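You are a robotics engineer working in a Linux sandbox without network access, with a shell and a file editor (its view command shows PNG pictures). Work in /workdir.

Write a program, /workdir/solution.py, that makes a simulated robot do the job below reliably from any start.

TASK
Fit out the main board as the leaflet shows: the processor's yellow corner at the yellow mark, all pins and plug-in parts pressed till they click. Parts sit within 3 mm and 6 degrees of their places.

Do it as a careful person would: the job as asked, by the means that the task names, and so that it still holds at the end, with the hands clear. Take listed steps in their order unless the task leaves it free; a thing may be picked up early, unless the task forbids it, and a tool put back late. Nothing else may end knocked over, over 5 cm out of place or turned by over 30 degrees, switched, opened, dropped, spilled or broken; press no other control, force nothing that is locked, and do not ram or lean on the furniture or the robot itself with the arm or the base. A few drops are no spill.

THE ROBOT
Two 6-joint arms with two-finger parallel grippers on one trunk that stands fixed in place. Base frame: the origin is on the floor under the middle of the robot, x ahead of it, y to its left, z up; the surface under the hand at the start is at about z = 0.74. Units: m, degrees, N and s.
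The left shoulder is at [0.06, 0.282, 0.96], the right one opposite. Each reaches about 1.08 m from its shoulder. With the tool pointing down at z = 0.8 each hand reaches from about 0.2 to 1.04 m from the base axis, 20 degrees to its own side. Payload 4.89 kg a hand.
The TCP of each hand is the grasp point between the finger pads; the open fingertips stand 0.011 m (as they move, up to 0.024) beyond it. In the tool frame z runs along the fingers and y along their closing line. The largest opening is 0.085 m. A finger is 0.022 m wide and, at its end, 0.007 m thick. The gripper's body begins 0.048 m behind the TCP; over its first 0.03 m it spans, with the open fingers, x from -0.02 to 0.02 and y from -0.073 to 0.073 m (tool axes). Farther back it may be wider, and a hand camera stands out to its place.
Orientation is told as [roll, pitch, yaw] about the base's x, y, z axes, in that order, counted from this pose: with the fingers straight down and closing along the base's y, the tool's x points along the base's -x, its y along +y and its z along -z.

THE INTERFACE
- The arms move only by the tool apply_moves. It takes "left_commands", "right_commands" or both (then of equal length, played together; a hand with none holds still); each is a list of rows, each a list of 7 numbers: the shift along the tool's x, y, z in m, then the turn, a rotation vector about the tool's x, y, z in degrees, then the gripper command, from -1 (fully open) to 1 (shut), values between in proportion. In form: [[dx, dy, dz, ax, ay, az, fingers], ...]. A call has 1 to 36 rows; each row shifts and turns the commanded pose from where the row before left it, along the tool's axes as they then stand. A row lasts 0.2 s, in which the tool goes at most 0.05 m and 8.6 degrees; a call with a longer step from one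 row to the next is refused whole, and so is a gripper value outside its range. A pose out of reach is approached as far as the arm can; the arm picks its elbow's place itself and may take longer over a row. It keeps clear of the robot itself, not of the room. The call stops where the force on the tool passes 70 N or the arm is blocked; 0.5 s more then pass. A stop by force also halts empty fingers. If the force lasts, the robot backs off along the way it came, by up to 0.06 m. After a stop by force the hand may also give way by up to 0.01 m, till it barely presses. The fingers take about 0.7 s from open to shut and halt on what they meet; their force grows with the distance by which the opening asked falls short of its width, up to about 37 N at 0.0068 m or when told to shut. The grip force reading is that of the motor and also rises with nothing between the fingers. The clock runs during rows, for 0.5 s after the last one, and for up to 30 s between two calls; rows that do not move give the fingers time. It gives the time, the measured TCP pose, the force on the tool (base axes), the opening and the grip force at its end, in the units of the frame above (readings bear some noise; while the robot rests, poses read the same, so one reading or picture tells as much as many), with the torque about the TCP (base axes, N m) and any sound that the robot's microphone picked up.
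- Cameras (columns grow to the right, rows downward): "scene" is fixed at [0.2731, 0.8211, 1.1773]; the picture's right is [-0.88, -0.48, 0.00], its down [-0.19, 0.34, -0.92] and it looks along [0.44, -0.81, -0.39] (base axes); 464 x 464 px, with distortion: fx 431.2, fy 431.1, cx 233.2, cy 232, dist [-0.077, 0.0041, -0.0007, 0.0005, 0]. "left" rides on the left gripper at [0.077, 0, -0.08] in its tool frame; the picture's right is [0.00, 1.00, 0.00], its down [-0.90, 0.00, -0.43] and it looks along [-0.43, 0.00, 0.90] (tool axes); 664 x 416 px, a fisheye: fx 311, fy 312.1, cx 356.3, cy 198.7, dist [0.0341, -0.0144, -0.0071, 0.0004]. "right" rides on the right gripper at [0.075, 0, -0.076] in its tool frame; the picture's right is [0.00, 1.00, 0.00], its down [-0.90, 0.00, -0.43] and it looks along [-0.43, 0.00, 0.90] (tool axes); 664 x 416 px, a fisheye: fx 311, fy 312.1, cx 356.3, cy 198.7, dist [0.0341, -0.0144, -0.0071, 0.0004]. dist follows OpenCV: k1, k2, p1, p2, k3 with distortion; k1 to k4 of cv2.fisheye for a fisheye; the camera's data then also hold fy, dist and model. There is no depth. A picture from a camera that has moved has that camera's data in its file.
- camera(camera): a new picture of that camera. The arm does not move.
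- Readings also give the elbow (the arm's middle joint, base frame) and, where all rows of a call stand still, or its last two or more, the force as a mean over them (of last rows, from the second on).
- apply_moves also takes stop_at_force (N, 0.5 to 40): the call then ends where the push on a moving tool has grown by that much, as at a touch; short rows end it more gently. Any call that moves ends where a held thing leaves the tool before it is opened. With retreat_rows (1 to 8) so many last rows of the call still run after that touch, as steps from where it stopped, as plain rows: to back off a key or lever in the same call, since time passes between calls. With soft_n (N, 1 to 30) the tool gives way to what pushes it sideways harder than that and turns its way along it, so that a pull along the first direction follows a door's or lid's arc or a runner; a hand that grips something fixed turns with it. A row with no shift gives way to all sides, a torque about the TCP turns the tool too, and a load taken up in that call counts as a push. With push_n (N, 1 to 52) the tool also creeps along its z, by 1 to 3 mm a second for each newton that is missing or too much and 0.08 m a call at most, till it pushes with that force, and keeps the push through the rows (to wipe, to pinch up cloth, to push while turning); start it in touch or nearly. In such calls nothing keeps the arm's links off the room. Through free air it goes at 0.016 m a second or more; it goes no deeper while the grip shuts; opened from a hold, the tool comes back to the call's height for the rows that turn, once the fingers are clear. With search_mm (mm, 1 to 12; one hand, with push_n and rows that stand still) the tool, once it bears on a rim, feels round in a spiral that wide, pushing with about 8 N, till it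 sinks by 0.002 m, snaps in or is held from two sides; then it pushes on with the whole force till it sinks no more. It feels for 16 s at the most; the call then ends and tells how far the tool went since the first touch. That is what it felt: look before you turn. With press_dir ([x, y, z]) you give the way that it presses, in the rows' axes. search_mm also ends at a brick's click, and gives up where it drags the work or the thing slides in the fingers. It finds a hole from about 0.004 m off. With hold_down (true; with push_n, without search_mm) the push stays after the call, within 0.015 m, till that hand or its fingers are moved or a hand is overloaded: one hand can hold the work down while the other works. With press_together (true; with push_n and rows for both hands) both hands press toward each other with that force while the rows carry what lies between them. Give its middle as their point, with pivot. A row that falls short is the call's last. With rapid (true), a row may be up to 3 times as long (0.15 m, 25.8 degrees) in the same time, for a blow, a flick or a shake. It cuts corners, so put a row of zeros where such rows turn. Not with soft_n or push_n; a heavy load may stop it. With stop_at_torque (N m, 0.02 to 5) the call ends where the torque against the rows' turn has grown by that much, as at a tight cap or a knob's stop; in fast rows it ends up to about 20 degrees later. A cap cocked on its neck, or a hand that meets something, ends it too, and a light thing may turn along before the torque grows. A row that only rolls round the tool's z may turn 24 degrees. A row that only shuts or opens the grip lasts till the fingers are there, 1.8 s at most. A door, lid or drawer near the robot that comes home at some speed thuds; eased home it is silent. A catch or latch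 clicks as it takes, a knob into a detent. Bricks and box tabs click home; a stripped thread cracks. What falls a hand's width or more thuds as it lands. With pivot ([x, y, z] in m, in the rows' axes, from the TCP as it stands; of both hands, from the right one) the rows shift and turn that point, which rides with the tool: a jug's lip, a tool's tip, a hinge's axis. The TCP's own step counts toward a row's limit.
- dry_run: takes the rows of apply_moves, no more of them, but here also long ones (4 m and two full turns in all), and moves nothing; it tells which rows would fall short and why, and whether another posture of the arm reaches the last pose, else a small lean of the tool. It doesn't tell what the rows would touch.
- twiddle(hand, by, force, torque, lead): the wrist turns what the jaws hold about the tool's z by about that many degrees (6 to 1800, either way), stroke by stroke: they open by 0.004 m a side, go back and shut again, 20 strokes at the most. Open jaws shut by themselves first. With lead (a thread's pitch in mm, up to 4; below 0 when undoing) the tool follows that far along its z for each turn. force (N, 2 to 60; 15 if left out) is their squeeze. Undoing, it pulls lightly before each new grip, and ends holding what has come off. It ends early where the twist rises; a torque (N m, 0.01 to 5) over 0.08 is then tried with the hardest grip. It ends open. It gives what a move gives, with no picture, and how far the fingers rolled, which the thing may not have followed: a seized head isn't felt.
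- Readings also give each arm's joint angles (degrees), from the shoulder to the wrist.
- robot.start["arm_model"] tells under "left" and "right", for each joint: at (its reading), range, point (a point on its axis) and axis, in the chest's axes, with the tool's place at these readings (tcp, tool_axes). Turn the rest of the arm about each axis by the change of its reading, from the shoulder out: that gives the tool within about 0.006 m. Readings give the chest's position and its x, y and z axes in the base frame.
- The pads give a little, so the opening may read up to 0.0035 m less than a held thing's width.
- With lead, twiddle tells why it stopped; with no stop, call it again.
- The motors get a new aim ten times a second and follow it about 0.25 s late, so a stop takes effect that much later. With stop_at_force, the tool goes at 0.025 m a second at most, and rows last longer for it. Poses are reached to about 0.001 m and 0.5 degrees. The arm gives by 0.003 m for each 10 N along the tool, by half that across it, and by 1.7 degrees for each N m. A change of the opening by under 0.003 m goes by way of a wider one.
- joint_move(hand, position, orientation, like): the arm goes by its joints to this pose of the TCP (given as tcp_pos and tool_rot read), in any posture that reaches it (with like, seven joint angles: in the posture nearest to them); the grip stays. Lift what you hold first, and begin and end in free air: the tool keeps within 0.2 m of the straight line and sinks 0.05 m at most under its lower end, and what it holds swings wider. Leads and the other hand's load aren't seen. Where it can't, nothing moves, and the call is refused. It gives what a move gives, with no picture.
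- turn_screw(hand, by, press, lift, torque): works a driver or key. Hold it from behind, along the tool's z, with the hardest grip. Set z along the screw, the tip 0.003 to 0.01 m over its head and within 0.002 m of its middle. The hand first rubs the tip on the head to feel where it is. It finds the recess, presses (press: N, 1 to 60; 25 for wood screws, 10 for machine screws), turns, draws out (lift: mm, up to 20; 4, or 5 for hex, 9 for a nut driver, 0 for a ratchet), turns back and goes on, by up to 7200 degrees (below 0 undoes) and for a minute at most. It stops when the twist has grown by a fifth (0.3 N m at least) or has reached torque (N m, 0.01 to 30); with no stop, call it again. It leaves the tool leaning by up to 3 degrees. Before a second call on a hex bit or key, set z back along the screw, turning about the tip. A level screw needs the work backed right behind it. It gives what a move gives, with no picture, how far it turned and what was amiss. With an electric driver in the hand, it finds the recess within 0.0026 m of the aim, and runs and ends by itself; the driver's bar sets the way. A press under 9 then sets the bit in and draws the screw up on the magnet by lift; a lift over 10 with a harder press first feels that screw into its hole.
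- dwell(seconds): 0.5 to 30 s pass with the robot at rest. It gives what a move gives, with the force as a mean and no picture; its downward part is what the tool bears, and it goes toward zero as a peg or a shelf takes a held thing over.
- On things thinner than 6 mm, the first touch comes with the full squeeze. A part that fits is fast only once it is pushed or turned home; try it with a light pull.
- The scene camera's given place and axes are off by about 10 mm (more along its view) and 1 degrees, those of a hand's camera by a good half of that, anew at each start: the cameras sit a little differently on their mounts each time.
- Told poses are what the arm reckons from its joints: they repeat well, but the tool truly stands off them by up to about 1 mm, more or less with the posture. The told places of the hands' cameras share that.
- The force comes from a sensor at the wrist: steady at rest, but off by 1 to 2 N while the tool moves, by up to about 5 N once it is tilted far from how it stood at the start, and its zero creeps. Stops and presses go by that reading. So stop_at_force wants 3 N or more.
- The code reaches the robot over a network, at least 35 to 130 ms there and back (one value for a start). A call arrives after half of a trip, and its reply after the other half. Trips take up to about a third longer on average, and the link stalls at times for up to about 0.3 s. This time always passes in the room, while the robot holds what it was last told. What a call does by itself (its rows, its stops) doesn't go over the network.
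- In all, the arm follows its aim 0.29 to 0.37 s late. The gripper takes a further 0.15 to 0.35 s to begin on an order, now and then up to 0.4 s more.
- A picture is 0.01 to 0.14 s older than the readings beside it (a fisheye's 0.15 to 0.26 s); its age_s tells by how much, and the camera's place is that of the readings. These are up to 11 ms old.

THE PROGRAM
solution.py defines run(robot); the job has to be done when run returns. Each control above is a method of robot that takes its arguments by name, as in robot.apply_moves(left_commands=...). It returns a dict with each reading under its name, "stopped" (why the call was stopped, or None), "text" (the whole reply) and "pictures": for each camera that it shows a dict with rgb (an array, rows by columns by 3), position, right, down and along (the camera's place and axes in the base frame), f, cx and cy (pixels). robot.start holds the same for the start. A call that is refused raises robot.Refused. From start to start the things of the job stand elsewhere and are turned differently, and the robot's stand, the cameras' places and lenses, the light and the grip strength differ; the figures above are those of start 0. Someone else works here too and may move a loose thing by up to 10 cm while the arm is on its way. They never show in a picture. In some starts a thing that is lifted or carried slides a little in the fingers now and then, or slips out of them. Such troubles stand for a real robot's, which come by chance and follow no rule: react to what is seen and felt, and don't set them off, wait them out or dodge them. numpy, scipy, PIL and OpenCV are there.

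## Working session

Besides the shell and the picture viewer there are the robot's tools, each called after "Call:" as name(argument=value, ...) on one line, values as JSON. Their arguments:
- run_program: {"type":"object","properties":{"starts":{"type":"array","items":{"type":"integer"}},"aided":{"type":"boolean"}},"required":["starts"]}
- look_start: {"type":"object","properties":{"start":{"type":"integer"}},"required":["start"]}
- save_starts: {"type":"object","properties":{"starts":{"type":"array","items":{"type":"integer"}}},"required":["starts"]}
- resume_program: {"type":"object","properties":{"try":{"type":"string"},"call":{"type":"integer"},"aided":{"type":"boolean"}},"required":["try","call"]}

Start 0 reads:
clock: 0.0
left_tcp_pos: [0.5574, 0.2856, 0.9902]
left_tool_rot: [0.0, 0.0, 0.0]
left_contact_force: [0.0, 0.0, 0.0]
left_moment: [0.0, 0.0, 0.0]
left_opening: 0.0853
left_grip_force: 0.0
left_joint angles: [0.0, 4.8, 0.0, 107.9, 112.7, 90.0, 0.0]
left_elbow: [0.0959, 0.4129, 1.3829]
right_tcp_pos: [0.5454, -0.1282, 1.0261]
right_tool_rot: [0.0, 0.0, 0.0]
right_contact_force: [0.0, 0.0, 0.0]
right_moment: [0.0, 0.0, 0.0]
right_opening: 0.0853
right_grip_force: 0.1
right_joint angles: [17.3, 10.1, 0.0, 96.3, 106.3, 90.0, 17.3]
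right_elbow: [0.1291, -0.3909, 1.3779]
chest position: [0.0001, 0.0001, 0.9598]
chest axes: [[1.0, 0.0, 0.0], [0.0, 1.0, 0.0], [0.0, 0.0, 1.0]]
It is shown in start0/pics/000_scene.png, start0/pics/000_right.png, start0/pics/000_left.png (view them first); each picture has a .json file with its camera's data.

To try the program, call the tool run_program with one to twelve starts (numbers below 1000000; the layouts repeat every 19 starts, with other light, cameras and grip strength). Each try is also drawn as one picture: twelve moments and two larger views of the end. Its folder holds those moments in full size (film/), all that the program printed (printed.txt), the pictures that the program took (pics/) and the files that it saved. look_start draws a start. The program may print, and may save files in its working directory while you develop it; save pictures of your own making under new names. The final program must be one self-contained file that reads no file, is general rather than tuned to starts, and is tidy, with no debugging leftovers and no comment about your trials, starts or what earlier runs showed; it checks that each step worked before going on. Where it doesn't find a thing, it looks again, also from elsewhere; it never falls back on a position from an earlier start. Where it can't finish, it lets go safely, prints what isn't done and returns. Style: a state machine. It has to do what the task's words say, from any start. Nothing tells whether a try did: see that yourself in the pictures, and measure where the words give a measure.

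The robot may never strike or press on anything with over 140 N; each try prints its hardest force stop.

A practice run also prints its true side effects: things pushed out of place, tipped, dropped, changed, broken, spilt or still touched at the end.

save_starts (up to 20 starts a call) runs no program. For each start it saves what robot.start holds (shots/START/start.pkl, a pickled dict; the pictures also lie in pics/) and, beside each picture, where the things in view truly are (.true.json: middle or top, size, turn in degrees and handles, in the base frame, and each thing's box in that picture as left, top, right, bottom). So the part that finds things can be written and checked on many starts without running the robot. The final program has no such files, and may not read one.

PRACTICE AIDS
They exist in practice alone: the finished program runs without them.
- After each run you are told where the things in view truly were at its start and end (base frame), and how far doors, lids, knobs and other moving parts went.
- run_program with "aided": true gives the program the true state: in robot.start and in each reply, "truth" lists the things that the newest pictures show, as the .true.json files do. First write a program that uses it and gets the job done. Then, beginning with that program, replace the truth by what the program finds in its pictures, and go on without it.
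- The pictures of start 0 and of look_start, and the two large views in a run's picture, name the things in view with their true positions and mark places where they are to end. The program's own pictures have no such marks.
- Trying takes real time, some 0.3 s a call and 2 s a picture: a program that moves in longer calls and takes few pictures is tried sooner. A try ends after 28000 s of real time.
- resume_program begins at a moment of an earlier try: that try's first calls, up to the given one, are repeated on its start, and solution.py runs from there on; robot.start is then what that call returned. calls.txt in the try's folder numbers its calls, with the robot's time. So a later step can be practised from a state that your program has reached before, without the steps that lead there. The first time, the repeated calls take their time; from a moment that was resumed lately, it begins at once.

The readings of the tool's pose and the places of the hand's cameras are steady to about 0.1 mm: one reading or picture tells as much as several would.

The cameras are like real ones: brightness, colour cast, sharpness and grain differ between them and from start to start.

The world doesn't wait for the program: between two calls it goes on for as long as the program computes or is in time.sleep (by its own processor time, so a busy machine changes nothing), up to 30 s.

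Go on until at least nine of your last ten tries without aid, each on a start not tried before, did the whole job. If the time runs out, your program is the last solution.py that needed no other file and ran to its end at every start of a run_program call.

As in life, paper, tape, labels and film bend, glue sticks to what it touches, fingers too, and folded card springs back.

```bash
cd /workdir; ls -laR . | head -50; cat start0/pics/*.json
```

```text
.:
total 16
drwxr-xr-x  4 agent agent 4096 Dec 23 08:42 .
drwxr-xr-x 22 root  root  4096 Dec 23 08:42 ..
drwxr-xr-x  2 agent agent 4096 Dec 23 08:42 pics
drwxr-xr-x  3 agent agent 4096 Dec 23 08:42 start0

./pics:
total 8
drwxr-xr-x 2 agent agent 4096 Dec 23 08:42 .
drwxr-xr-x 4 agent agent 4096 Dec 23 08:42 ..

./start0:
total 12
drwxr-xr-x 3 agent agent 4096 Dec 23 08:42 .
drwxr-xr-x 4 agent agent 4096 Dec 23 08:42 ..
drwxr-xr-x 2 agent agent 4096 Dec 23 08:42 pics

./start0/pics:
total 1028
drwxr-xr-x 2 agent agent   4096 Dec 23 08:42 .
drwxr-xr-x 3 agent agent   4096 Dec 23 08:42 ..
-rw-r--r-- 1 agent agent    272 Jan  1  1970 000_left.json
-rw-r--r-- 1 agent agent 359076 Jan  1  1970 000_left.png
-rw-r--r-- 1 agent agent    273 Jan  1  1970 000_right.json
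-rw-r--r-- 1 agent agent 355830 Jan  1  1970 000_right.png
-rw-r--r-- 1 agent agent    276 Jan  1  1970 000_scene.json
-rw-r--r-- 1 agent agent 312711 Jan  1  1970 000_scene.png
{"position": [0.4816, 0.2842, 1.0701], "right": [0.0005, 1.0, 0.0001], "down": [0.9021, -0.0005, 0.4315], "along": [0.4315, -0.0001, -0.9021], "f": 311.0, "cx": 356.3, "cy": 198.7, "fy": 312.1, "dist": [0.0341, -0.0144, -0.0071, 0.0004], "model": "fisheye", "age_s": 0.19}{"position": [0.4701, -0.1286, 1.1013], "right": [0.0006, 1.0, 0.0005], "down": [0.9028, -0.0008, 0.4302], "along": [0.4302, 0.0003, -0.9028], "f": 311.0, "cx": 356.3, "cy": 198.7, "fy": 312.1, "dist": [0.0341, -0.0144, -0.0071, 0.0004], "model": "fisheye", "age_s": 0.248}{"position": [0.2731, 0.8211, 1.1773], "right": [-0.8763, -0.4817, 0.0], "down": [-0.1874, 0.3409, -0.9212], "along": [0.4438, -0.8073, -0.3891], "f": 431.2, "cx": 233.2, "cy": 232.0, "fy": 431.1, "dist": [-0.077, 0.0041, -0.0007, 0.0005, 0], "model": "radial", "age_s": 0.04}
```

View /workdir/start0/pics/000_scene.png

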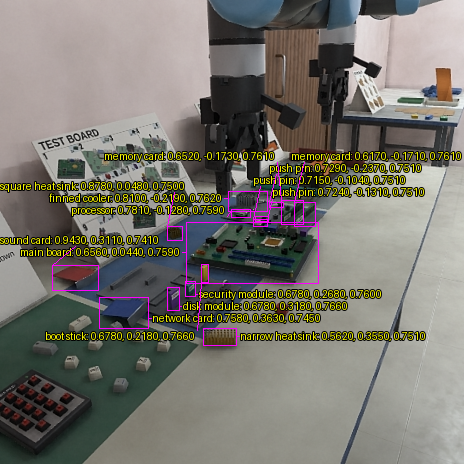

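View /workdir/start0/pics/000_right.png

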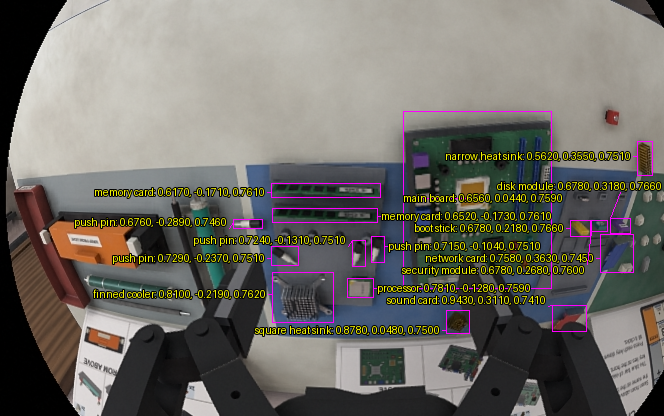

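View /workdir/start0/pics/000_left.png

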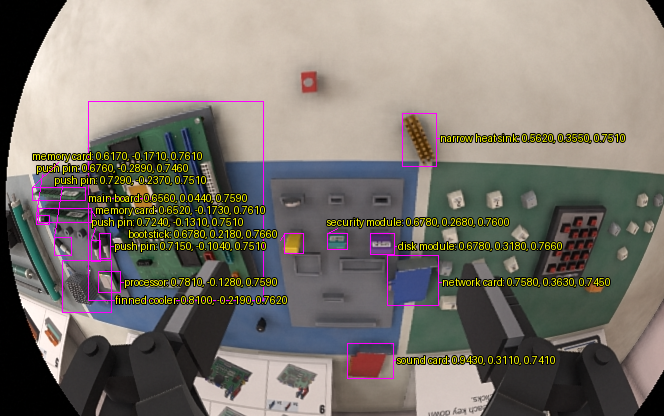

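Call:
save_starts(starts=[0,1,2,3,4,5,6,7,8,9,10,11,12,13,14,15,16,17,18])

```text
shots/0: start.pkl, pics/000_scene.true.json, pics/000_right.true.json, pics/000_left.true.json
shots/1: start.pkl, pics/000_scene.true.json, pics/000_right.true.json, pics/000_left.true.json
shots/2: start.pkl, pics/000_scene.true.json, pics/000_right.true.json, pics/000_left.true.json
shots/3: start.pkl, pics/000_scene.true.json, pics/000_right.true.json, pics/000_left.true.json
shots/4: start.pkl, pics/000_scene.true.json, pics/000_right.true.json, pics/000_left.true.json
shots/5: start.pkl, pics/000_scene.true.json, pics/000_right.true.json, pics/000_left.true.json
shots/6: start.pkl, pics/000_scene.true.json, pics/000_right.true.json, pics/000_left.true.json
shots/7: start.pkl, pics/000_scene.true.json, pics/000_right.true.json, pics/000_left.true.json
shots/8: start.pkl, pics/000_scene.true.json, pics/000_right.true.json, pics/000_left.true.json
shots/9: start.pkl, pics/000_scene.true.json, pics/000_right.true.json, pics/000_left.true.json
shots/10: start.pkl, pics/000_scene.true.json, pics/000_right.true.json, pics/000_left.true.json
shots/11: start.pkl, pics/000_scene.true.json, pics/000_right.true.json, pics/000_left.true.json
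shots/12: start.pkl, pics/000_scene.true.json, pics/000_right.true.json, pics/000_left.true.json
shots/13: start.pkl, pics/000_scene.true.json, pics/000_right.true.json, pics/000_left.true.json
shots/14: start.pkl, pics/000_scene.true.json, pics/000_right.true.json, pics/000_left.true.json
shots/15: start.pkl, pics/000_scene.true.json, pics/000_right.true.json, pics/000_left.true.json
shots/16: start.pkl, pics/000_scene.true.json, pics/000_right.true.json, pics/000_left.true.json
shots/17: start.pkl, pics/000_scene.true.json, pics/000_right.true.json, pics/000_left.true.json
shots/18: start.pkl, pics/000_scene.true.json, pics/000_right.true.json, pics/000_left.true.json
```

Call:
look_start(start=1)

```text
clock: 0.0
left_tcp_pos: [0.5233, 0.2928, 1.0369]
left_tool_rot: [0.0, 0.0, 0.0]
left_contact_force: [0.0, 0.0, 0.0]
left_moment: [0.0, 0.0, 0.0]
left_opening: 0.0851
left_grip_force: 0.0
left_joint angles: [-0.9, -2.2, 0.0, 107.9, 105.7, 90.0, -0.9]
left_elbow: [0.0441, 0.413, 1.3849]
right_tcp_pos: [0.597, -0.1802, 1.0882]
right_tool_rot: [0.0, 0.1, -0.2]
right_contact_force: [0.0, 0.0, 0.0]
right_moment: [0.0, 0.0, 0.0]
right_opening: 0.0851
right_grip_force: 0.1
right_joint angles: [10.9, 11.4, 0.0, 85.4, 96.7, 89.9, 11.1]
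right_elbow: [0.141, -0.3971, 1.3771]
chest position: [0.0001, -0.0001, 0.9601]
chest axes: [[1.0, 0.0, 0.0], [0.0, 1.0, 0.0], [0.0, 0.0, 1.0]]
pictures: runs/002_start1/pics/000_scene.png, runs/002_start1/pics/000_right.png, runs/002_start1/pics/000_left.png
```

```bash
cd /workdir; ls -R shots/0 runs; cat shots/0/pics/000_right.true.json; echo; cat shots/0/pics/000_left.true.json; echo; cat shots/0/pics/000_scene.true.json; python3 -c "
import pickle
d=pickle.load(open('shots/0/start.pkl','rb'))
for k,v in d.items():
    if k=='pictures':
        for c,p in v.items(): print(c,{a:(b if a!='rgb' else b.shape) for a,b in p.items()})
    else: print(k,repr(v))
"; nproc; free -g; python3 -V; pip list 2>/dev/null
```

```text
runs:
002_start1

runs/002_start1:
pics

runs/002_start1/pics:
000_left.json
000_left.png
000_right.json
000_right.png
000_scene.json
000_scene.png

shots/0:
pics
start.pkl

shots/0/pics:
000_left.json
000_left.png
000_left.true.json
000_right.json
000_right.png
000_right.true.json
000_scene.json
000_scene.png
000_scene.true.json
{"time_s": 0.0, "things": [{"name": "main board", "centre": [0.656, 0.044, 0.759], "size": [0.244, 0.206, 0.038], "yaw": -173.0, "tilt": 0, "foot_top_z": [0.74, 0.778], "box": [403, 111, 551, 288]}, {"name": "processor", "centre": [0.781, -0.128, 0.759], "size": [0.038, 0.038, 0.005], "yaw": -3.0, "tilt": 0, "foot_top_z": [0.757, 0.762], "box": [347, 278, 373, 297]}, {"name": "finned cooler", "centre": [0.81, -0.219, 0.762], "size": [0.087, 0.087, 0.034], "yaw": 4.0, "tilt": 0, "foot_top_z": [0.745, 0.779], "box": [272, 272, 333, 322]}, {"name": "push pin", "centre": [0.724, -0.131, 0.751], "size": [0.013, 0.013, 0.042], "yaw": -105.0, "tilt": 90, "foot_top_z": [0.745, 0.758], "box": [352, 240, 365, 266]}, {"name": "push pin",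 "centre": [0.715, -0.104, 0.751], "size": [0.013, 0.013, 0.042], "yaw": -102.0, "tilt": 90, "foot_top_z": [0.745, 0.758], "box": [371, 236, 384, 262]}, {"name": "push pin", "centre": [0.729, -0.237, 0.751], "size": [0.013, 0.013, 0.042], "yaw": -39.0, "tilt": 90, "foot_top_z": [0.745, 0.758], "box": [271, 246, 298, 265]}, {"name": "push pin", "centre": [0.676, -0.289, 0.746], "size": [0.013, 0.013, 0.042], "yaw": -177.0, "tilt": 90, "foot_top_z": [0.74, 0.753], "box": [233, 219, 262, 228]}, {"name": "memory card", "centre": [0.617, -0.171, 0.761], "size": [0.133, 0.004, 0.031], "yaw": -93.0, "tilt": 0, "foot_top_z": [0.746, 0.777], "box": [271, 183, 380, 197]}, {"name": "memory card", "centre": [0.652, -0.173, 0.761], "size": [0.133, 0.004, 0.031], "yaw": -93.0, "tilt": 0, "foot_top_z": [0.746, 0.777], "box": [272, 208, 377, 222]}, {"name": "sound card", "centre": [0.943, 0.311, 0.741], "size": [0.018, 0.099, 0.064], "yaw": 175.0, "tilt": 90, "foot_top_z": [0.725, 0.758], "box": [552, 305, 586, 331]}, {"name": "network card", "centre": [0.758, 0.363, 0.745], "size": [0.018, 0.075, 0.064], "yaw": -150.0, "tilt": 96, "foot_top_z": [0.725, 0.764], "box": [600, 234, 633, 272]}, {"name": "square heat sink", "centre": [0.878, 0.048, 0.75], "size": [0.028, 0.028, 0.02], "yaw": 154.0, "tilt": 0, "foot_top_z": [0.74, 0.76], "box": [446, 310, 469, 333]}, {"name": "narrow heat sink", "centre": [0.562, 0.355, 0.751], "size": [0.014, 0.05, 0.022], "yaw": -62.0, "tilt": 0, "foot_top_z": [0.74, 0.762], "box": [637, 141, 652, 175]}, {"name": "disk module", "centre": [0.678, 0.318, 0.766], "size": [0.024, 0.007, 0.04], "yaw": -90.0, "tilt": 0, "foot_top_z": [0.746, 0.786], "box": [610, 218, 630, 233]}, {"name": "security module", "centre": [0.678, 0.268, 0.76], "size": [0.02, 0.007, 0.028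], "yaw": -90.0, "tilt": 0, "foot_top_z": [0.746, 0.774], "box": [591, 220, 607, 231]}, {"name": "boot stick", "centre": [0.678, 0.218, 0.766], "size": [0.016, 0.008, 0.04], "yaw": -90.0, "tilt": 0, "foot_top_z": [0.746, 0.786], "box": [570, 220, 590, 236]}]}
{"time_s": 0.0, "things": [{"name": "main board", "centre": [0.656, 0.044, 0.759], "size": [0.244, 0.206, 0.038], "yaw": -173.0, "tilt": 0, "foot_top_z": [0.74, 0.778], "box": [88, 101, 263, 300]}, {"name": "processor", "centre": [0.781, -0.128, 0.759], "size": [0.038, 0.038, 0.005], "yaw": -3.0, "tilt": 0, "foot_top_z": [0.757, 0.762], "box": [98, 271, 120, 292]}, {"name": "finned cooler", "centre": [0.81, -0.219, 0.762], "size": [0.087, 0.087, 0.034], "yaw": 4.0, "tilt": 0, "foot_top_z": [0.745, 0.779], "box": [62, 260, 111, 312]}, {"name": "push pin", "centre": [0.724, -0.131, 0.751], "size": [0.013, 0.013, 0.042], "yaw": -105.0, "tilt": 90, "foot_top_z": [0.745, 0.758], "box": [91, 240, 100, 261]}, {"name": "push pin", "centre": [0.715, -0.104, 0.751], "size": [0.013, 0.013, 0.042], "yaw": -102.0, "tilt": 90, "foot_top_z": [0.745, 0.758], "box": [99, 233, 110, 258]}, {"name": "push pin", "centre": [0.729, -0.237, 0.751], "size": [0.013, 0.013, 0.042], "yaw": -39.0, "tilt": 90, "foot_top_z": [0.745, 0.758], "box": [54, 237, 71, 255]}, {"name": "push pin", "centre": [0.676, -0.289, 0.746], "size": [0.013, 0.013, 0.042], "yaw": -177.0, "tilt": 90, "foot_top_z": [0.74, 0.753], "box": [36, 215, 49, 224]}, {"name": "memory card", "centre": [0.617, -0.171, 0.761], "size": [0.133, 0.004, 0.031], "yaw": -93.0, "tilt": 0, "foot_top_z": [0.746, 0.777], "box": [32, 187, 85, 200]}, {"name": "memory card", "centre": [0.652, -0.173, 0.761], "size": [0.133, 0.004, 0.031], "yaw": -93.0, "tilt": 0, "foot_top_z": [0.746, 0.777], "box":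 [38, 208, 91, 222]}, {"name": "sound card", "centre": [0.943, 0.311, 0.741], "size": [0.018, 0.099, 0.064], "yaw": 175.0, "tilt": 90, "foot_top_z": [0.725, 0.758], "box": [347, 343, 393, 378]}, {"name": "network card", "centre": [0.758, 0.363, 0.745], "size": [0.018, 0.075, 0.064], "yaw": -150.0, "tilt": 96, "foot_top_z": [0.725, 0.764], "box": [387, 255, 438, 305]}, {"name": "square heat sink", "centre": [0.878, 0.048, 0.75], "size": [0.028, 0.028, 0.02], "yaw": 154.0, "tilt": 0, "foot_top_z": [0.74, 0.76]}, {"name": "narrow heat sink", "centre": [0.562, 0.355, 0.751], "size": [0.014, 0.05, 0.022], "yaw": -62.0, "tilt": 0, "foot_top_z": [0.74, 0.762], "box": [402, 113, 436, 166]}, {"name": "disk module", "centre": [0.678, 0.318, 0.766], "size": [0.024, 0.007, 0.04], "yaw": -90.0, "tilt": 0, "foot_top_z": [0.746, 0.786], "box": [370, 233, 394, 254]}, {"name": "security module", "centre": [0.678, 0.268, 0.76], "size": [0.02, 0.007, 0.028], "yaw": -90.0, "tilt": 0, "foot_top_z": [0.746, 0.774], "box": [327, 233, 347, 249]}, {"name": "boot stick", "centre": [0.678, 0.218, 0.766], "size": [0.016, 0.008, 0.04], "yaw": -90.0, "tilt": 0, "foot_top_z": [0.746, 0.786], "box": [284, 233, 303, 253]}]}
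{"time_s": 0.0, "things": [{"name": "main board", "centre": [0.656, 0.044, 0.759], "size": [0.244, 0.206, 0.038], "yaw": -173.0, "tilt": 0, "foot_top_z": [0.74, 0.778], "box": [186, 222, 318, 283]}, {"name": "processor", "centre": [0.781, -0.128, 0.759], "size": [0.038, 0.038, 0.005], "yaw": -3.0, "tilt": 0, "foot_top_z": [0.757, 0.762], "box": [231, 209, 250, 217]}, {"name": "finned cooler", "centre": [0.81, -0.219, 0.762], "size": [0.087, 0.087, 0.034], "yaw": 4.0, "tilt": 0, "foot_top_z": [0.745, 0.779], "box": [228, 191, 267, 211]}, {"name": "push pin", "centre": [0.724, -0.131, 0.751], "size": [0.013, 0.013, 0.042], "yaw": -105.0, "tilt": 90, "foot_top_z": [0.745, 0.758], "box": [255, 216, 268, 221]}, {"name": "push pin", "centre": [0.715, -0.104, 0.751], "size": [0.013, 0.013, 0.042], "yaw": -102.0, "tilt": 90, "foot_top_z": [0.745, 0.758], "box": [253, 219, 267, 226]}, {"name": "push pin", "centre": [0.729, -0.237, 0.751], "size": [0.013, 0.013, 0.042], "yaw": -39.0, "tilt": 90, "foot_top_z": [0.745, 0.758], "box": [269, 202, 283, 207]}, {"name": "push pin", "centre": [0.676, -0.289, 0.746], "size": [0.013, 0.013, 0.042], "yaw": -177.0, "tilt": 90, "foot_top_z": [0.74, 0.753]}, {"name": "memory card", "centre": [0.617, -0.171, 0.761], "size": [0.133, 0.004, 0.031], "yaw": -93.0, "tilt": 0, "foot_top_z": [0.746, 0.777], "box": [294, 202, 315, 226]}, {"name": "memory card", "centre": [0.652, -0.173, 0.761], "size": [0.133, 0.004, 0.031], "yaw": -93.0, "tilt": 0, "foot_top_z": [0.746, 0.777], "box": [281, 200, 303, 224]}, {"name": "sound card", "centre": [0.943, 0.311, 0.741], "size": [0.018, 0.099, 0.064], "yaw": 175.0, "tilt": 90, "foot_top_z": [0.725, 0.758], "box": [52, 265, 98, 290]}, {"name": "network card", "centre": [0.758, 0.363, 0.745], "size": [0.018, 0.075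, 0.064], "yaw": -150.0, "tilt": 96, "foot_top_z": [0.725, 0.764], "box": [99, 297, 148, 328]}, {"name": "square heat sink", "centre": [0.878, 0.048, 0.75], "size": [0.028, 0.028, 0.02], "yaw": 154.0, "tilt": 0, "foot_top_z": [0.74, 0.76], "box": [167, 226, 182, 240]}, {"name": "narrow heat sink", "centre": [0.562, 0.355, 0.751], "size": [0.014, 0.05, 0.022], "yaw": -62.0, "tilt": 0, "foot_top_z": [0.74, 0.762], "box": [203, 328, 236, 345]}, {"name": "disk module", "centre": [0.678, 0.318, 0.766], "size": [0.024, 0.007, 0.04], "yaw": -90.0, "tilt": 0, "foot_top_z": [0.746, 0.786], "box": [167, 287, 179, 310]}, {"name": "security module", "centre": [0.678, 0.268, 0.76], "size": [0.02, 0.007, 0.028], "yaw": -90.0, "tilt": 0, "foot_top_z": [0.746, 0.774], "box": [185, 281, 195, 296]}, {"name": "boot stick", "centre": [0.678, 0.218, 0.766], "size": [0.016, 0.008, 0.04], "yaw": -90.0, "tilt": 0, "foot_top_z": [0.746, 0.786], "box": [201, 264, 208, 282]}]}stopped None
text 'clock: 0.0\nleft_tcp_pos: [0.5574, 0.2856, 0.9902]\nleft_tool_rot: [0.0, 0.0, 0.0]\nleft_contact_force: [0.0, 0.0, 0.0]\nleft_moment: [0.0, 0.0, 0.0]\nleft_opening: 0.0853\nleft_grip_force: 0.0\nleft_joint angles: [0.0, 4.8, 0.0, 107.9, 112.7, 90.0, 0.0]\nleft_elbow: [0.0959, 0.4129, 1.3829]\nright_tcp_pos: [0.5454, -0.1282, 1.0261]\nright_tool_rot: [0.0, 0.0, 0.0]\nright_contact_force: [0.0, 0.0, 0.0]\nright_moment: [0.0, 0.0, 0.0]\nright_opening: 0.0853\nright_grip_force: 0.1\nright_joint angles: [17.3, 10.1, 0.0, 96.3, 106.3, 90.0, 17.3]\nright_elbow: [0.1291, -0.3909, 1.3779]\nchest position: [0.0001, 0.0001, 0.9598]\nchest axes: [[1.0, 0.0, 0.0], [0.0, 1.0, 0.0], [0.0, 0.0, 1.0]]'
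clock 0.0
left_tcp_pos [0.5574, 0.2856, 0.9902]
left_tool_rot [0.0, 0.0, 0.0]
left_contact_force [0.0, 0.0, 0.0]
left_moment [0.0, 0.0, 0.0]
left_opening 0.0853
left_grip_force 0.0
left_joint angles [0.0, 4.8, 0.0, 107.9, 112.7, 90.0, 0.0]
left_elbow [0.0959, 0.4129, 1.3829]
right_tcp_pos [0.5454, -0.1282, 1.0261]
right_tool_rot [0.0, 0.0, 0.0]
right_contact_force [0.0, 0.0, 0.0]
right_moment [0.0, 0.0, 0.0]
right_opening 0.0853
right_grip_force 0.1
right_joint angles [17.3, 10.1, 0.0, 96.3, 106.3, 90.0, 17.3]
right_elbow [0.1291, -0.3909, 1.3779]
chest position [0.0001, 0.0001, 0.9598]
chest axes [[1.0, 0.0, 0.0], [0.0, 1.0, 0.0], [0.0, 0.0, 1.0]]
scene {'position': array([0.2731, 0.8211, 1.1773]), 'right': array([-0.8763, -0.4817,  0.    ]), 'down': array([-0.1874,  0.3409, -0.9212]), 'along': array([ 0.4438, -0.8073, -0.3891]), 'f': 431.2, 'cx': 233.2, 'cy': 232.0, 'fy': 431.1, 'dist': array([-0.077 ,  0.0041, -0.0007,  0.0005,  0.    ]), 'model': 'radial', 'age_s': 0.04, 'rgb': (464, 464, 3)}
right {'position': array([ 0.4701, -0.1286,  1.1013]), 'right': array([6.e-04, 1.e+00, 5.e-04]), 'down': array([ 9.028e-01, -8.000e-04,  4.302e-01]), 'along': array([ 4.302e-01,  3.000e-04, -9.028e-01]), 'f': 311.0, 'cx': 356.3, 'cy': 198.7, 'fy': 312.1, 'dist': array([ 0.0341, -0.0144, -0.0071,  0.0004]), 'model': 'fisheye', 'age_s': 0.248, 'rgb': (416, 664, 3)}
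left {'position': array([0.4816, 0.2842, 1.0701]), 'right': array([5.e-04, 1.e+00, 1.e-04]), 'down': array([ 9.021e-01, -5.000e-04,  4.315e-01]), 'along': array([ 4.315e-01, -1.000e-04, -9.021e-01]), 'f': 311.0, 'cx': 356.3, 'cy': 198.7, 'fy': 312.1, 'dist': array([ 0.0341, -0.0144, -0.0071,  0.0004]), 'model': 'fisheye', 'age_s': 0.19, 'rgb': (416, 664, 3)}
arm_model {'left': {'at': [0.03, 4.83, 0.0, 107.85, 112.72, 89.99, 0.03], 'range': [[-170.0, 170.0], [-95.0, 112.0], [0.0, 0.0], [2.0, 164.0], [-66.0, 273.0], [-170.0, 170.0], [-175.0, 175.0]], 'point': [[0.06, 0.42, 0.0], [0.0599, 0.282, 0.0], [0.0599, 0.282, 0.0], [0.0958, 0.413, 0.4235], [0.4575, 0.4128, 0.2723], [0.4574, 0.2858, 0.2723], [0.5575, 0.2857, 0.1724]], 'axis': [[0.0, 0.0, -1.0], [0.0006, 1.0, 0.0], [0.0, 0.0, 0.0], [0.0006, 1.0, 0.0], [-0.0006, -1.0, 0.0], [1.0, -0.0006, 0.0006], [-0.0006, 0.0002, 1.0]], 'slides': [False, False, False, False, False, False, False], 'tcp': [0.5575, 0.2857, 0.0303], 'tool_axes': [[-1.0, 0.0001, -0.0006], [0.0001, 1.0, -0.0002], [0.0006, -0.0002, -1.0]]}, 'right': {'at': [17.32, 10.05, 0.0, 96.26, 106.28, 89.99, 17.33], 'range': [[-170.0, 170.0], [-95.0, 112.0], [0.0, 0.0], [2.0, 164.0], [-66.0, 273.0], [-170.0, 170.0], [-175.0, 175.0]], 'point': [[0.06, -0.42, 0.0], [0.0189, -0.2883, 0.0], [0.0189, -0.2883, 0.0], [0.1287, -0.3912, 0.4185], [0.4879, -0.2792, 0.3083], [0.4501, -0.158, 0.3083], [0.5455, -0.1282, 0.2083]], 'axis': [[0.0, 0.0, 1.0], [-0.2977, 0.9547, 0.0], [0.0, 0.0, 0.0], [-0.2977, 0.9547, 0.0], [0.2977, -0.9547, 0.0], [-0.9547, -0.2977, 0.0006], [-0.0006, 0.0, -1.0]], 'slides': [False, False, False, False, False, False, False], 'tcp': [0.5454, -0.1282, 0.0662], 'tool_axes': [[-1.0, 0.0002, 0.0006], [0.0002, 1.0, 0.0], [-0.0006, 0.0, -1.0]]}}
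2
               total        used        free      shared  buff/cache   available
Mem:               3           0           3           0           0           3
Swap:              0           0           0
Python 3.13.15
```

View /workdir/runs/002_start1/pics/000_scene.png

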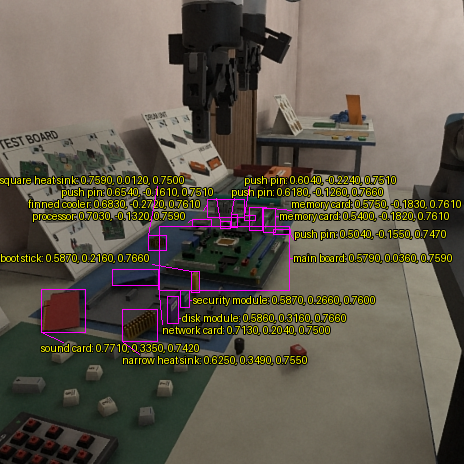

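```bash
cd /workdir; python3 -c "
import json,glob
for s in range(19):
    T={}
    for c in ['scene','left','right']:
        for t in json.load(open(f'shots/{s}/pics/000_{c}.true.json'))['things']:
            T[(t['name'],tuple(t['centre']))]=t
    print('--- start',s)
    for k in sorted(T):
        t=T[k]; print('  %-18s'%t['name'],t['centre'],t['size'],'yaw',t['yaw'],'tilt',t['tilt'],t['foot_top_z'], {a:b for a,b in t.items() if a not in('name','centre','size','yaw','tilt','foot_top_z','box')})
" | head -120; python3 -c "
import cv2,scipy,numpy,PIL; print(cv2.__version__,scipy.__version__,numpy.__version__,PIL.__version__)"; python3 -c "import torch" ; python3 -c "import sklearn"; python3 -c "import matplotlib"; which gcc g++ cc
mkdir -p v; python3 -c "
import cv2
for c in ['scene','left','right']:
    im=cv2.imread(f'shots/0/pics/000_{c}.png'); cv2.imwrite(f'v/s0_{c}.png',cv2.resize(im,None,fx=2.5,fy=2.5,interpolation=cv2.INTER_CUBIC))
"
```

```text
--- start 0
  boot stick         [0.678, 0.218, 0.766] [0.016, 0.008, 0.04] yaw -90.0 tilt 0 [0.746, 0.786] {}
  disk module        [0.678, 0.318, 0.766] [0.024, 0.007, 0.04] yaw -90.0 tilt 0 [0.746, 0.786] {}
  finned cooler      [0.81, -0.219, 0.762] [0.087, 0.087, 0.034] yaw 4.0 tilt 0 [0.745, 0.779] {}
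  main board         [0.656, 0.044, 0.759] [0.244, 0.206, 0.038] yaw -173.0 tilt 0 [0.74, 0.778] {}
  memory card        [0.617, -0.171, 0.761] [0.133, 0.004, 0.031] yaw -93.0 tilt 0 [0.746, 0.777] {}
  memory card        [0.652, -0.173, 0.761] [0.133, 0.004, 0.031] yaw -93.0 tilt 0 [0.746, 0.777] {}
  narrow heat sink   [0.562, 0.355, 0.751] [0.014, 0.05, 0.022] yaw -62.0 tilt 0 [0.74, 0.762] {}
  network card       [0.758, 0.363, 0.745] [0.018, 0.075, 0.064] yaw -150.0 tilt 96 [0.725, 0.764] {}
  processor          [0.781, -0.128, 0.759] [0.038, 0.038, 0.005] yaw -3.0 tilt 0 [0.757, 0.762] {}
  push pin           [0.676, -0.289, 0.746] [0.013, 0.013, 0.042] yaw -177.0 tilt 90 [0.74, 0.753] {}
  push pin           [0.715, -0.104, 0.751] [0.013, 0.013, 0.042] yaw -102.0 tilt 90 [0.745, 0.758] {}
  push pin           [0.724, -0.131, 0.751] [0.013, 0.013, 0.042] yaw -105.0 tilt 90 [0.745, 0.758] {}
  push pin           [0.729, -0.237, 0.751] [0.013, 0.013, 0.042] yaw -39.0 tilt 90 [0.745, 0.758] {}
  security module    [0.678, 0.268, 0.76] [0.02, 0.007, 0.028] yaw -90.0 tilt 0 [0.746, 0.774] {}
  sound card         [0.943, 0.311, 0.741] [0.018, 0.099, 0.064] yaw 175.0 tilt 90 [0.725, 0.758] {}
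  square heat sink   [0.878, 0.048, 0.75] [0.028, 0.028, 0.02] yaw 154.0 tilt 0 [0.74, 0.76] {}
--- start 1
  boot stick         [0.587, 0.216, 0.766] [0.016, 0.008, 0.04] yaw -90.0 tilt 0 [0.746, 0.786] {}
  disk module        [0.586, 0.316, 0.766] [0.024, 0.007, 0.04] yaw -90.0 tilt 0 [0.746, 0.786] {}
  finned cooler      [0.683, -0.272, 0.761] [0.087, 0.087, 0.034] yaw 0.0 tilt 5 [0.74, 0.782] {}
  main board         [0.579, 0.036, 0.759] [0.244, 0.206, 0.038] yaw -92.0 tilt 0 [0.74, 0.778] {}
  memory card        [0.54, -0.182, 0.761] [0.133, 0.004, 0.031] yaw -90.0 tilt 0 [0.746, 0.777] {}
  memory card        [0.575, -0.183, 0.761] [0.133, 0.004, 0.031] yaw -90.0 tilt 0 [0.746, 0.777] {}
  narrow heat sink   [0.625, 0.349, 0.755] [0.014, 0.05, 0.022] yaw 152.0 tilt 10 [0.74, 0.77] {}
  network card       [0.713, 0.204, 0.75] [0.018, 0.075, 0.064] yaw 148.0 tilt 81 [0.734, 0.766] {}
  processor          [0.703, -0.132, 0.759] [0.038, 0.038, 0.005] yaw 0.0 tilt 0 [0.757, 0.762] {}
  push pin           [0.504, -0.155, 0.747] [0.013, 0.013, 0.042] yaw -71.0 tilt 91 [0.74, 0.754] {}
  push pin           [0.604, -0.224, 0.751] [0.013, 0.013, 0.042] yaw -53.0 tilt 90 [0.745, 0.758] {}
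  push pin           [0.618, -0.126, 0.766] [0.013, 0.013, 0.042] yaw 90.0 tilt 0 [0.745, 0.787] {}
  push pin           [0.654, -0.161, 0.751] [0.013, 0.013, 0.042] yaw -138.0 tilt 90 [0.745, 0.758] {}
  security module    [0.587, 0.266, 0.76] [0.02, 0.007, 0.028] yaw -90.0 tilt 0 [0.746, 0.774] {}
  sound card         [0.771, 0.335, 0.742] [0.018, 0.099, 0.064] yaw -56.0 tilt 90 [0.727, 0.758] {}
  square heat sink   [0.759, 0.012, 0.75] [0.028, 0.028, 0.02] yaw -30.0 tilt 0 [0.74, 0.76] {}
--- start 2
  boot stick         [0.628, 0.318, 0.766] [0.016, 0.008, 0.04] yaw -90.0 tilt 0 [0.746, 0.786] {}
  disk module        [0.628, 0.418, 0.766] [0.024, 0.007, 0.04] yaw -90.0 tilt 0 [0.746, 0.786] {}
  finned cooler      [0.809, -0.148, 0.762] [0.087, 0.087, 0.034] yaw 18.0 tilt 0 [0.745, 0.779] {}
  main board         [0.696, 0.147, 0.759] [0.244, 0.206, 0.038] yaw -91.0 tilt 0 [0.74, 0.778] {}
  memory card        [0.605, -0.126, 0.761] [0.133, 0.004, 0.031] yaw -78.0 tilt 0 [0.746, 0.777] {}
  memory card        [0.639, -0.119, 0.761] [0.133, 0.004, 0.031] yaw -78.0 tilt 0 [0.746, 0.777] {}
  narrow heat sink   [0.516, 0.26, 0.751] [0.014, 0.05, 0.022] yaw 103.0 tilt 0 [0.74, 0.762] {}
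  network card       [0.45, 0.359, 0.742] [0.018, 0.075, 0.064] yaw 74.0 tilt 90 [0.725, 0.758] {}
  processor          [0.752, -0.041, 0.759] [0.038, 0.038, 0.005] yaw 12.0 tilt 0 [0.757, 0.762] {}
  push pin           [0.646, -0.038, 0.749] [0.013, 0.013, 0.042] yaw 176.0 tilt 98 [0.738, 0.76] {}
  push pin           [0.694, -0.068, 0.751] [0.013, 0.013, 0.042] yaw 101.0 tilt 90 [0.743, 0.759] {}
  push pin           [0.708, -0.095, 0.751] [0.013, 0.013, 0.042] yaw -25.0 tilt 90 [0.743, 0.759] {}
  push pin           [0.714, -0.137, 0.751] [0.013, 0.013, 0.042] yaw -88.0 tilt 90 [0.743, 0.759] {}
  security module    [0.628, 0.368, 0.76] [0.02, 0.007, 0.028] yaw -90.0 tilt 0 [0.746, 0.774] {}
  sound card         [0.812, 0.379, 0.745] [0.018, 0.099, 0.064] yaw -137.0 tilt 81 [0.725, 0.766] {}
  square heat sink   [0.705, 0.37, 0.755] [0.028, 0.028, 0.02] yaw -159.0 tilt 0 [0.745, 0.765] {}
--- start 3
  boot stick         [0.531, 0.341, 0.766] [0.016, 0.008, 0.04] yaw -87.0 tilt 0 [0.746, 0.786] {}
  disk module        [0.527, 0.441, 0.766] [0.024, 0.007, 0.04] yaw -87.0 tilt 0 [0.746, 0.786] {}
  finned cooler      [0.768, -0.144, 0.76] [0.087, 0.087, 0.034] yaw -108.0 tilt 3 [0.74, 0.78] {}
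  main board         [0.618, 0.146, 0.759] [0.244, 0.206, 0.038] yaw -90.0 tilt 0 [0.74, 0.778] {}
  memory card        [0.513, -0.088, 0.761] [0.133, 0.004, 0.031] yaw -92.0 tilt 0 [0.746, 0.777] {}
  memory card        [0.548, -0.089, 0.761] [0.133, 0.004, 0.031] yaw -92.0 tilt 0 [0.746, 0.777] {}
  narrow heat sink   [0.691, 0.348, 0.756] [0.014, 0.05, 0.022] yaw -97.0 tilt 0 [0.745, 0.767] {}
  network card       [0.802, 0.298, 0.742] [0.018, 0.075, 0.064] yaw -82.0 tilt 90 [0.725, 0.758] {}
  processor          [0.677, -0.041, 0.759] [0.038, 0.038, 0.005] yaw -2.0 tilt 0 [0.757, 0.762] {}
  push pin           [0.486, -0.045, 0.751] [0.013, 0.013, 0.042] yaw 132.0 tilt 90 [0.743, 0.759] {}
  push pin           [0.579, -0.092, 0.751] [0.013, 0.013, 0.042] yaw -83.0 tilt 90 [0.743, 0.759] {}
  push pin           [0.585, -0.203, 0.746] [0.013, 0.013, 0.042] yaw 111.0 tilt 90 [0.74, 0.753] {}
  push pin           [0.598, -0.062, 0.751] [0.013, 0.013, 0.042] yaw 53.0 tilt 90 [0.744, 0.759] {}
  security module    [0.529, 0.391, 0.76] [0.02, 0.007, 0.028] yaw -87.0 tilt 0 [0.746, 0.774] {}
  sound card         [0.702, 0.442, 0.749] [0.018, 0.099, 0.064] yaw 53.0 tilt 90 [0.74, 0.758] {}
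  square heat sink   [0.362, 0.467, 0.75] [0.028, 0.028, 0.02] yaw -27.0 tilt 0 [0.74, 0.76] {}
--- start 4
  boot stick         [0.528, 0.268, 0.766] [0.016, 0.008, 0.04] yaw -90.0 tilt 0 [0.746, 0.786] {}
  disk module        [0.528, 0.368, 0.766] [0.024, 0.007, 0.04] yaw -90.0 tilt 0 [0.746, 0.786] {}
  finned cooler      [0.71, -0.199, 0.761] [0.087, 0.087, 0.034] yaw 107.0 tilt 5 [0.74, 0.783] {}
  main board         [0.576, 0.093, 0.759] [0.244, 0.206, 0.038] yaw -90.0 tilt 0 [0.74, 0.778] {}
  memory card        [0.485, -0.138, 0.761] [0.133, 0.004, 0.031] yaw -90.0 tilt 0 [0.746, 0.777] {}
  memory card        [0.52, -0.138, 0.761] [0.133, 0.004, 0.031] yaw -90.0 tilt 0 [0.746, 0.777] {}
  narrow heat sink   [0.73, 0.2, 0.751] [0.014, 0.05, 0.022] yaw 23.0 tilt 0 [0.74, 0.762] {}
  network card       [0.463, 0.352, 0.75] [0.018, 0.075, 0.064] yaw 40.0 tilt 90 [0.726, 0.774] {}
  processor          [0.647, -0.086, 0.759] [0.038, 0.038, 0.005] yaw 0.0 tilt 0 [0.757, 0.762] {}
  push pin           [0.421, -0.021, 0.746] [0.013, 0.013, 0.042] yaw -88.0 tilt 90 [0.74, 0.753] {}
  push pin           [0.583, -0.155, 0.751] [0.013, 0.013, 0.042] yaw -180.0 tilt 90 [0.745, 0.758] {}
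  push pin           [0.608, -0.256, 0.746] [0.013, 0.013, 0.042] yaw 67.0 tilt 90 [0.74, 0.753] {}
  push pin           [0.627, -0.132, 0.751] [0.013, 0.013, 0.042] yaw -4.0 tilt 90 [0.745, 0.758] {}
  security module    [0.528, 0.318, 0.76] [0.02, 0.007, 0.028] yaw -90.0 tilt 0 [0.746, 0.774] {}
  sound card         [0.385, 0.075, 0.741] [0.018, 0.099, 0.064] yaw 84.0 tilt 90 [0.725, 0.758] {}
  square heat sink   [0.733, 0.374, 0.75] [0.028, 0.028, 0.02] yaw 112.0 tilt 0 [0.74, 0.76] {}
--- start 5
  boot stick         [0.67, 0.277, 0.766] [0.016, 0.008, 0.04] yaw -88.0 tilt 0 [0.746, 0.786] {}
  disk module        [0.666, 0.377, 0.766] [0.024, 0.007, 0.04] yaw -88.0 tilt 0 [0.746, 0.786] {}
  finned cooler      [0.753, -0.163, 0.762] [0.087, 0.087, 0.034] yaw -90.0 tilt 0 [0.745, 0.779] {}
  main board         [0.67, 0.09, 0.759] [0.244, 0.206, 0.038] yaw -90.0 tilt 0 [0.74, 0.778] {}
  memory card        [0.591, -0.134, 0.761] [0.133, 0.004, 0.031] yaw -90.0 tilt 0 [0.746, 0.777] {}
  memory card        [0.626, -0.134, 0.761] [0.133, 0.004, 0.031] yaw -90.0 tilt 0 [0.746, 0.777] {}
  narrow heat sink   [0.829, 0.154, 0.751] [0.014, 0.05, 0.022] yaw -61.0 tilt 0 [0.74, 0.762] {}
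  network card       [0.496, 0.287, 0.742] [0.018, 0.075, 0.064] yaw -42.0 tilt 90 [0.725, 0.758] {}
  processor          [0.753, -0.081, 0.759] [0.038, 0.038, 0.005] yaw 0.0 tilt 0 [0.757, 0.762] {}
  push pin           [0.431, 0.02, 0.746] [0.013, 0.013, 0.042] yaw -60.0 tilt 90 [0.74, 0.753] {}
  push pin           [0.504, -0.17, 0.746] [0.013, 0.013, 0.042] yaw -1.0 tilt 90 [0.74, 0.753] {}
  push pin           [0.533, -0.163, 0.746] [0.013, 0.013, 0.042] yaw 40.0 tilt 90 [0.737, 0.755] {}
  push pin           [0.683, -0.135, 0.751] [0.013, 0.013, 0.042] yaw 115.0 tilt 90 [0.745, 0.758] {}
  security module    [0.668, 0.327, 0.76] [0.02, 0.007, 0.028] yaw -88.0 tilt 0 [0.746, 0.774] {}
  sound card         [0.779, 0.394, 0.746] [0.018, 0.099, 0.064] yaw 15.0 tilt 90 [0.73, 0.763] {}
  square heat sink   [0.833, 0.021, 0.75] [0.028, 0.028, 0.02] yaw -163.0 tilt 0 [0.74, 0.76] {}
--- start 6
  boot stick         [0.578, 0.218, 0.766] [0.016, 0.008, 0.04] yaw -90.0 tilt 0 [0.746, 0.786] {}
  disk module        [0.578, 0.318, 0.766] [0.024, 0.007, 0.04] yaw -90.0 tilt 0 [0.746, 0.786] {}
  finned cooler      [0.687, -0.262, 0.762] [0.087, 0.087, 0.034] yaw 92.0 tilt 6 [0.74, 0.784] {}
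  main board         [0.62, 0.04, 0.759] [0.244, 0.206, 0.038] yaw -90.0 tilt 0 [0.74, 0.778] {}
  memory card        [0.501, -0.18, 0.761] [0.133, 0.004, 0.031] yaw -91.0 tilt 0 [0.746, 0.777] {}
  memory card        [0.536, -0.181, 0.761] [0.133, 0.004, 0.031] yaw -91.0 tilt 0 [0.746, 0.777] {}
  narrow heat sink   [0.378, 0.213, 0.751] [0.014, 0.05, 0.022] yaw 83.0 tilt 0 [0.74, 0.762] {}
  network card       [0.439, 0.012, 0.742] [0.018, 0.075, 0.064] yaw -118.0 tilt 90 [0.725, 0.758] {}
  processor          [0.664, -0.132, 0.759] [0.038, 0.038, 0.005] yaw -1.0 tilt 0 [0.757, 0.762] {}
  push pin           [0.465, -0.112, 0.746] [0.013, 0.013, 0.042] yaw 156.0 tilt 90 [0.738, 0.754] {}
  push pin           [0.565, -0.127, 0.751] [0.013, 0.013, 0.042] yaw -11.0 tilt 90 [0.743, 0.759] {}
  push pin           [0.582, -0.22, 0.751] [0.013, 0.013, 0.042] yaw -83.0 tilt 90 [0.743, 0.759] {}
  push pin           [0.617, -0.253, 0.751] [0.013, 0.013, 0.042] yaw 151.0 tilt 90 [0.743, 0.759] {}
  security module    [0.578, 0.268, 0.76] [0.02, 0.007, 0.028] yaw -90.0 tilt 0 [0.746, 0.774] {}
  sound card         [0.793, 0.234, 0.744] [0.018, 0.099, 0.064] yaw -147.0 tilt 84 [0.725, 0.763] {}
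  square heat sink   [0.81, 0.315, 0.75] [0.028, 0.028, 0.02] yaw 71.0 tilt 0 [0.74, 0.76] {}
--- start 7
4.12.0 1.16.1 2.3.5 12.3.0Traceback (most recent call last):
  File "<string>", line 10, in <module>
    t=T[k]; print('  %-18s'%t['name'],t['centre'],t['size'],'yaw',t['yaw'],'tilt',t['tilt'],t['foot_top_z'], {a:b for a,b in t.items() if a not in('name','centre','size','yaw','tilt','foot_top_z','box')})
            ~~~~~^^^^^^^^^^^^^^^^^^^^^^^^^^^^^^^^^^^^^^^^^^^^^^^^^^^^^^^^^^^^^^^^^^^^^^^^^^^^^^^^^^^^^^^^^^^^^^^^^^^^^^^^^^^^^^^^^^^^^^^^^^^^^^^^^^^^^^^^^^^^^^^^^^^^^^^^^^^^^^^^^^^^^^^^^^^^^^^^^^^^^^^^^^^
BrokenPipeError: [Errno 32] Broken pipe
Traceback (most recent call last):
  File "<string>", line 1, in <module>
    import torch
ModuleNotFoundError: No module named 'torch'
Traceback (most recent call last):
  File "<string>", line 1, in <module>
    import sklearn
ModuleNotFoundError: No module named 'sklearn'
Traceback (most recent call last):
  File "<string>", line 1, in <module>
    import matplotlib
ModuleNotFoundError: No module named 'matplotlib'
which: no gcc in (/usr/local/sbin:/usr/local/bin:/usr/sbin:/usr/bin:/sbin:/bin)
which: no g++ in (/usr/local/sbin:/usr/local/bin:/usr/sbin:/usr/bin:/sbin:/bin)
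which: no cc in (/usr/local/sbin:/usr/local/bin:/usr/sbin:/usr/bin:/sbin:/bin)
```

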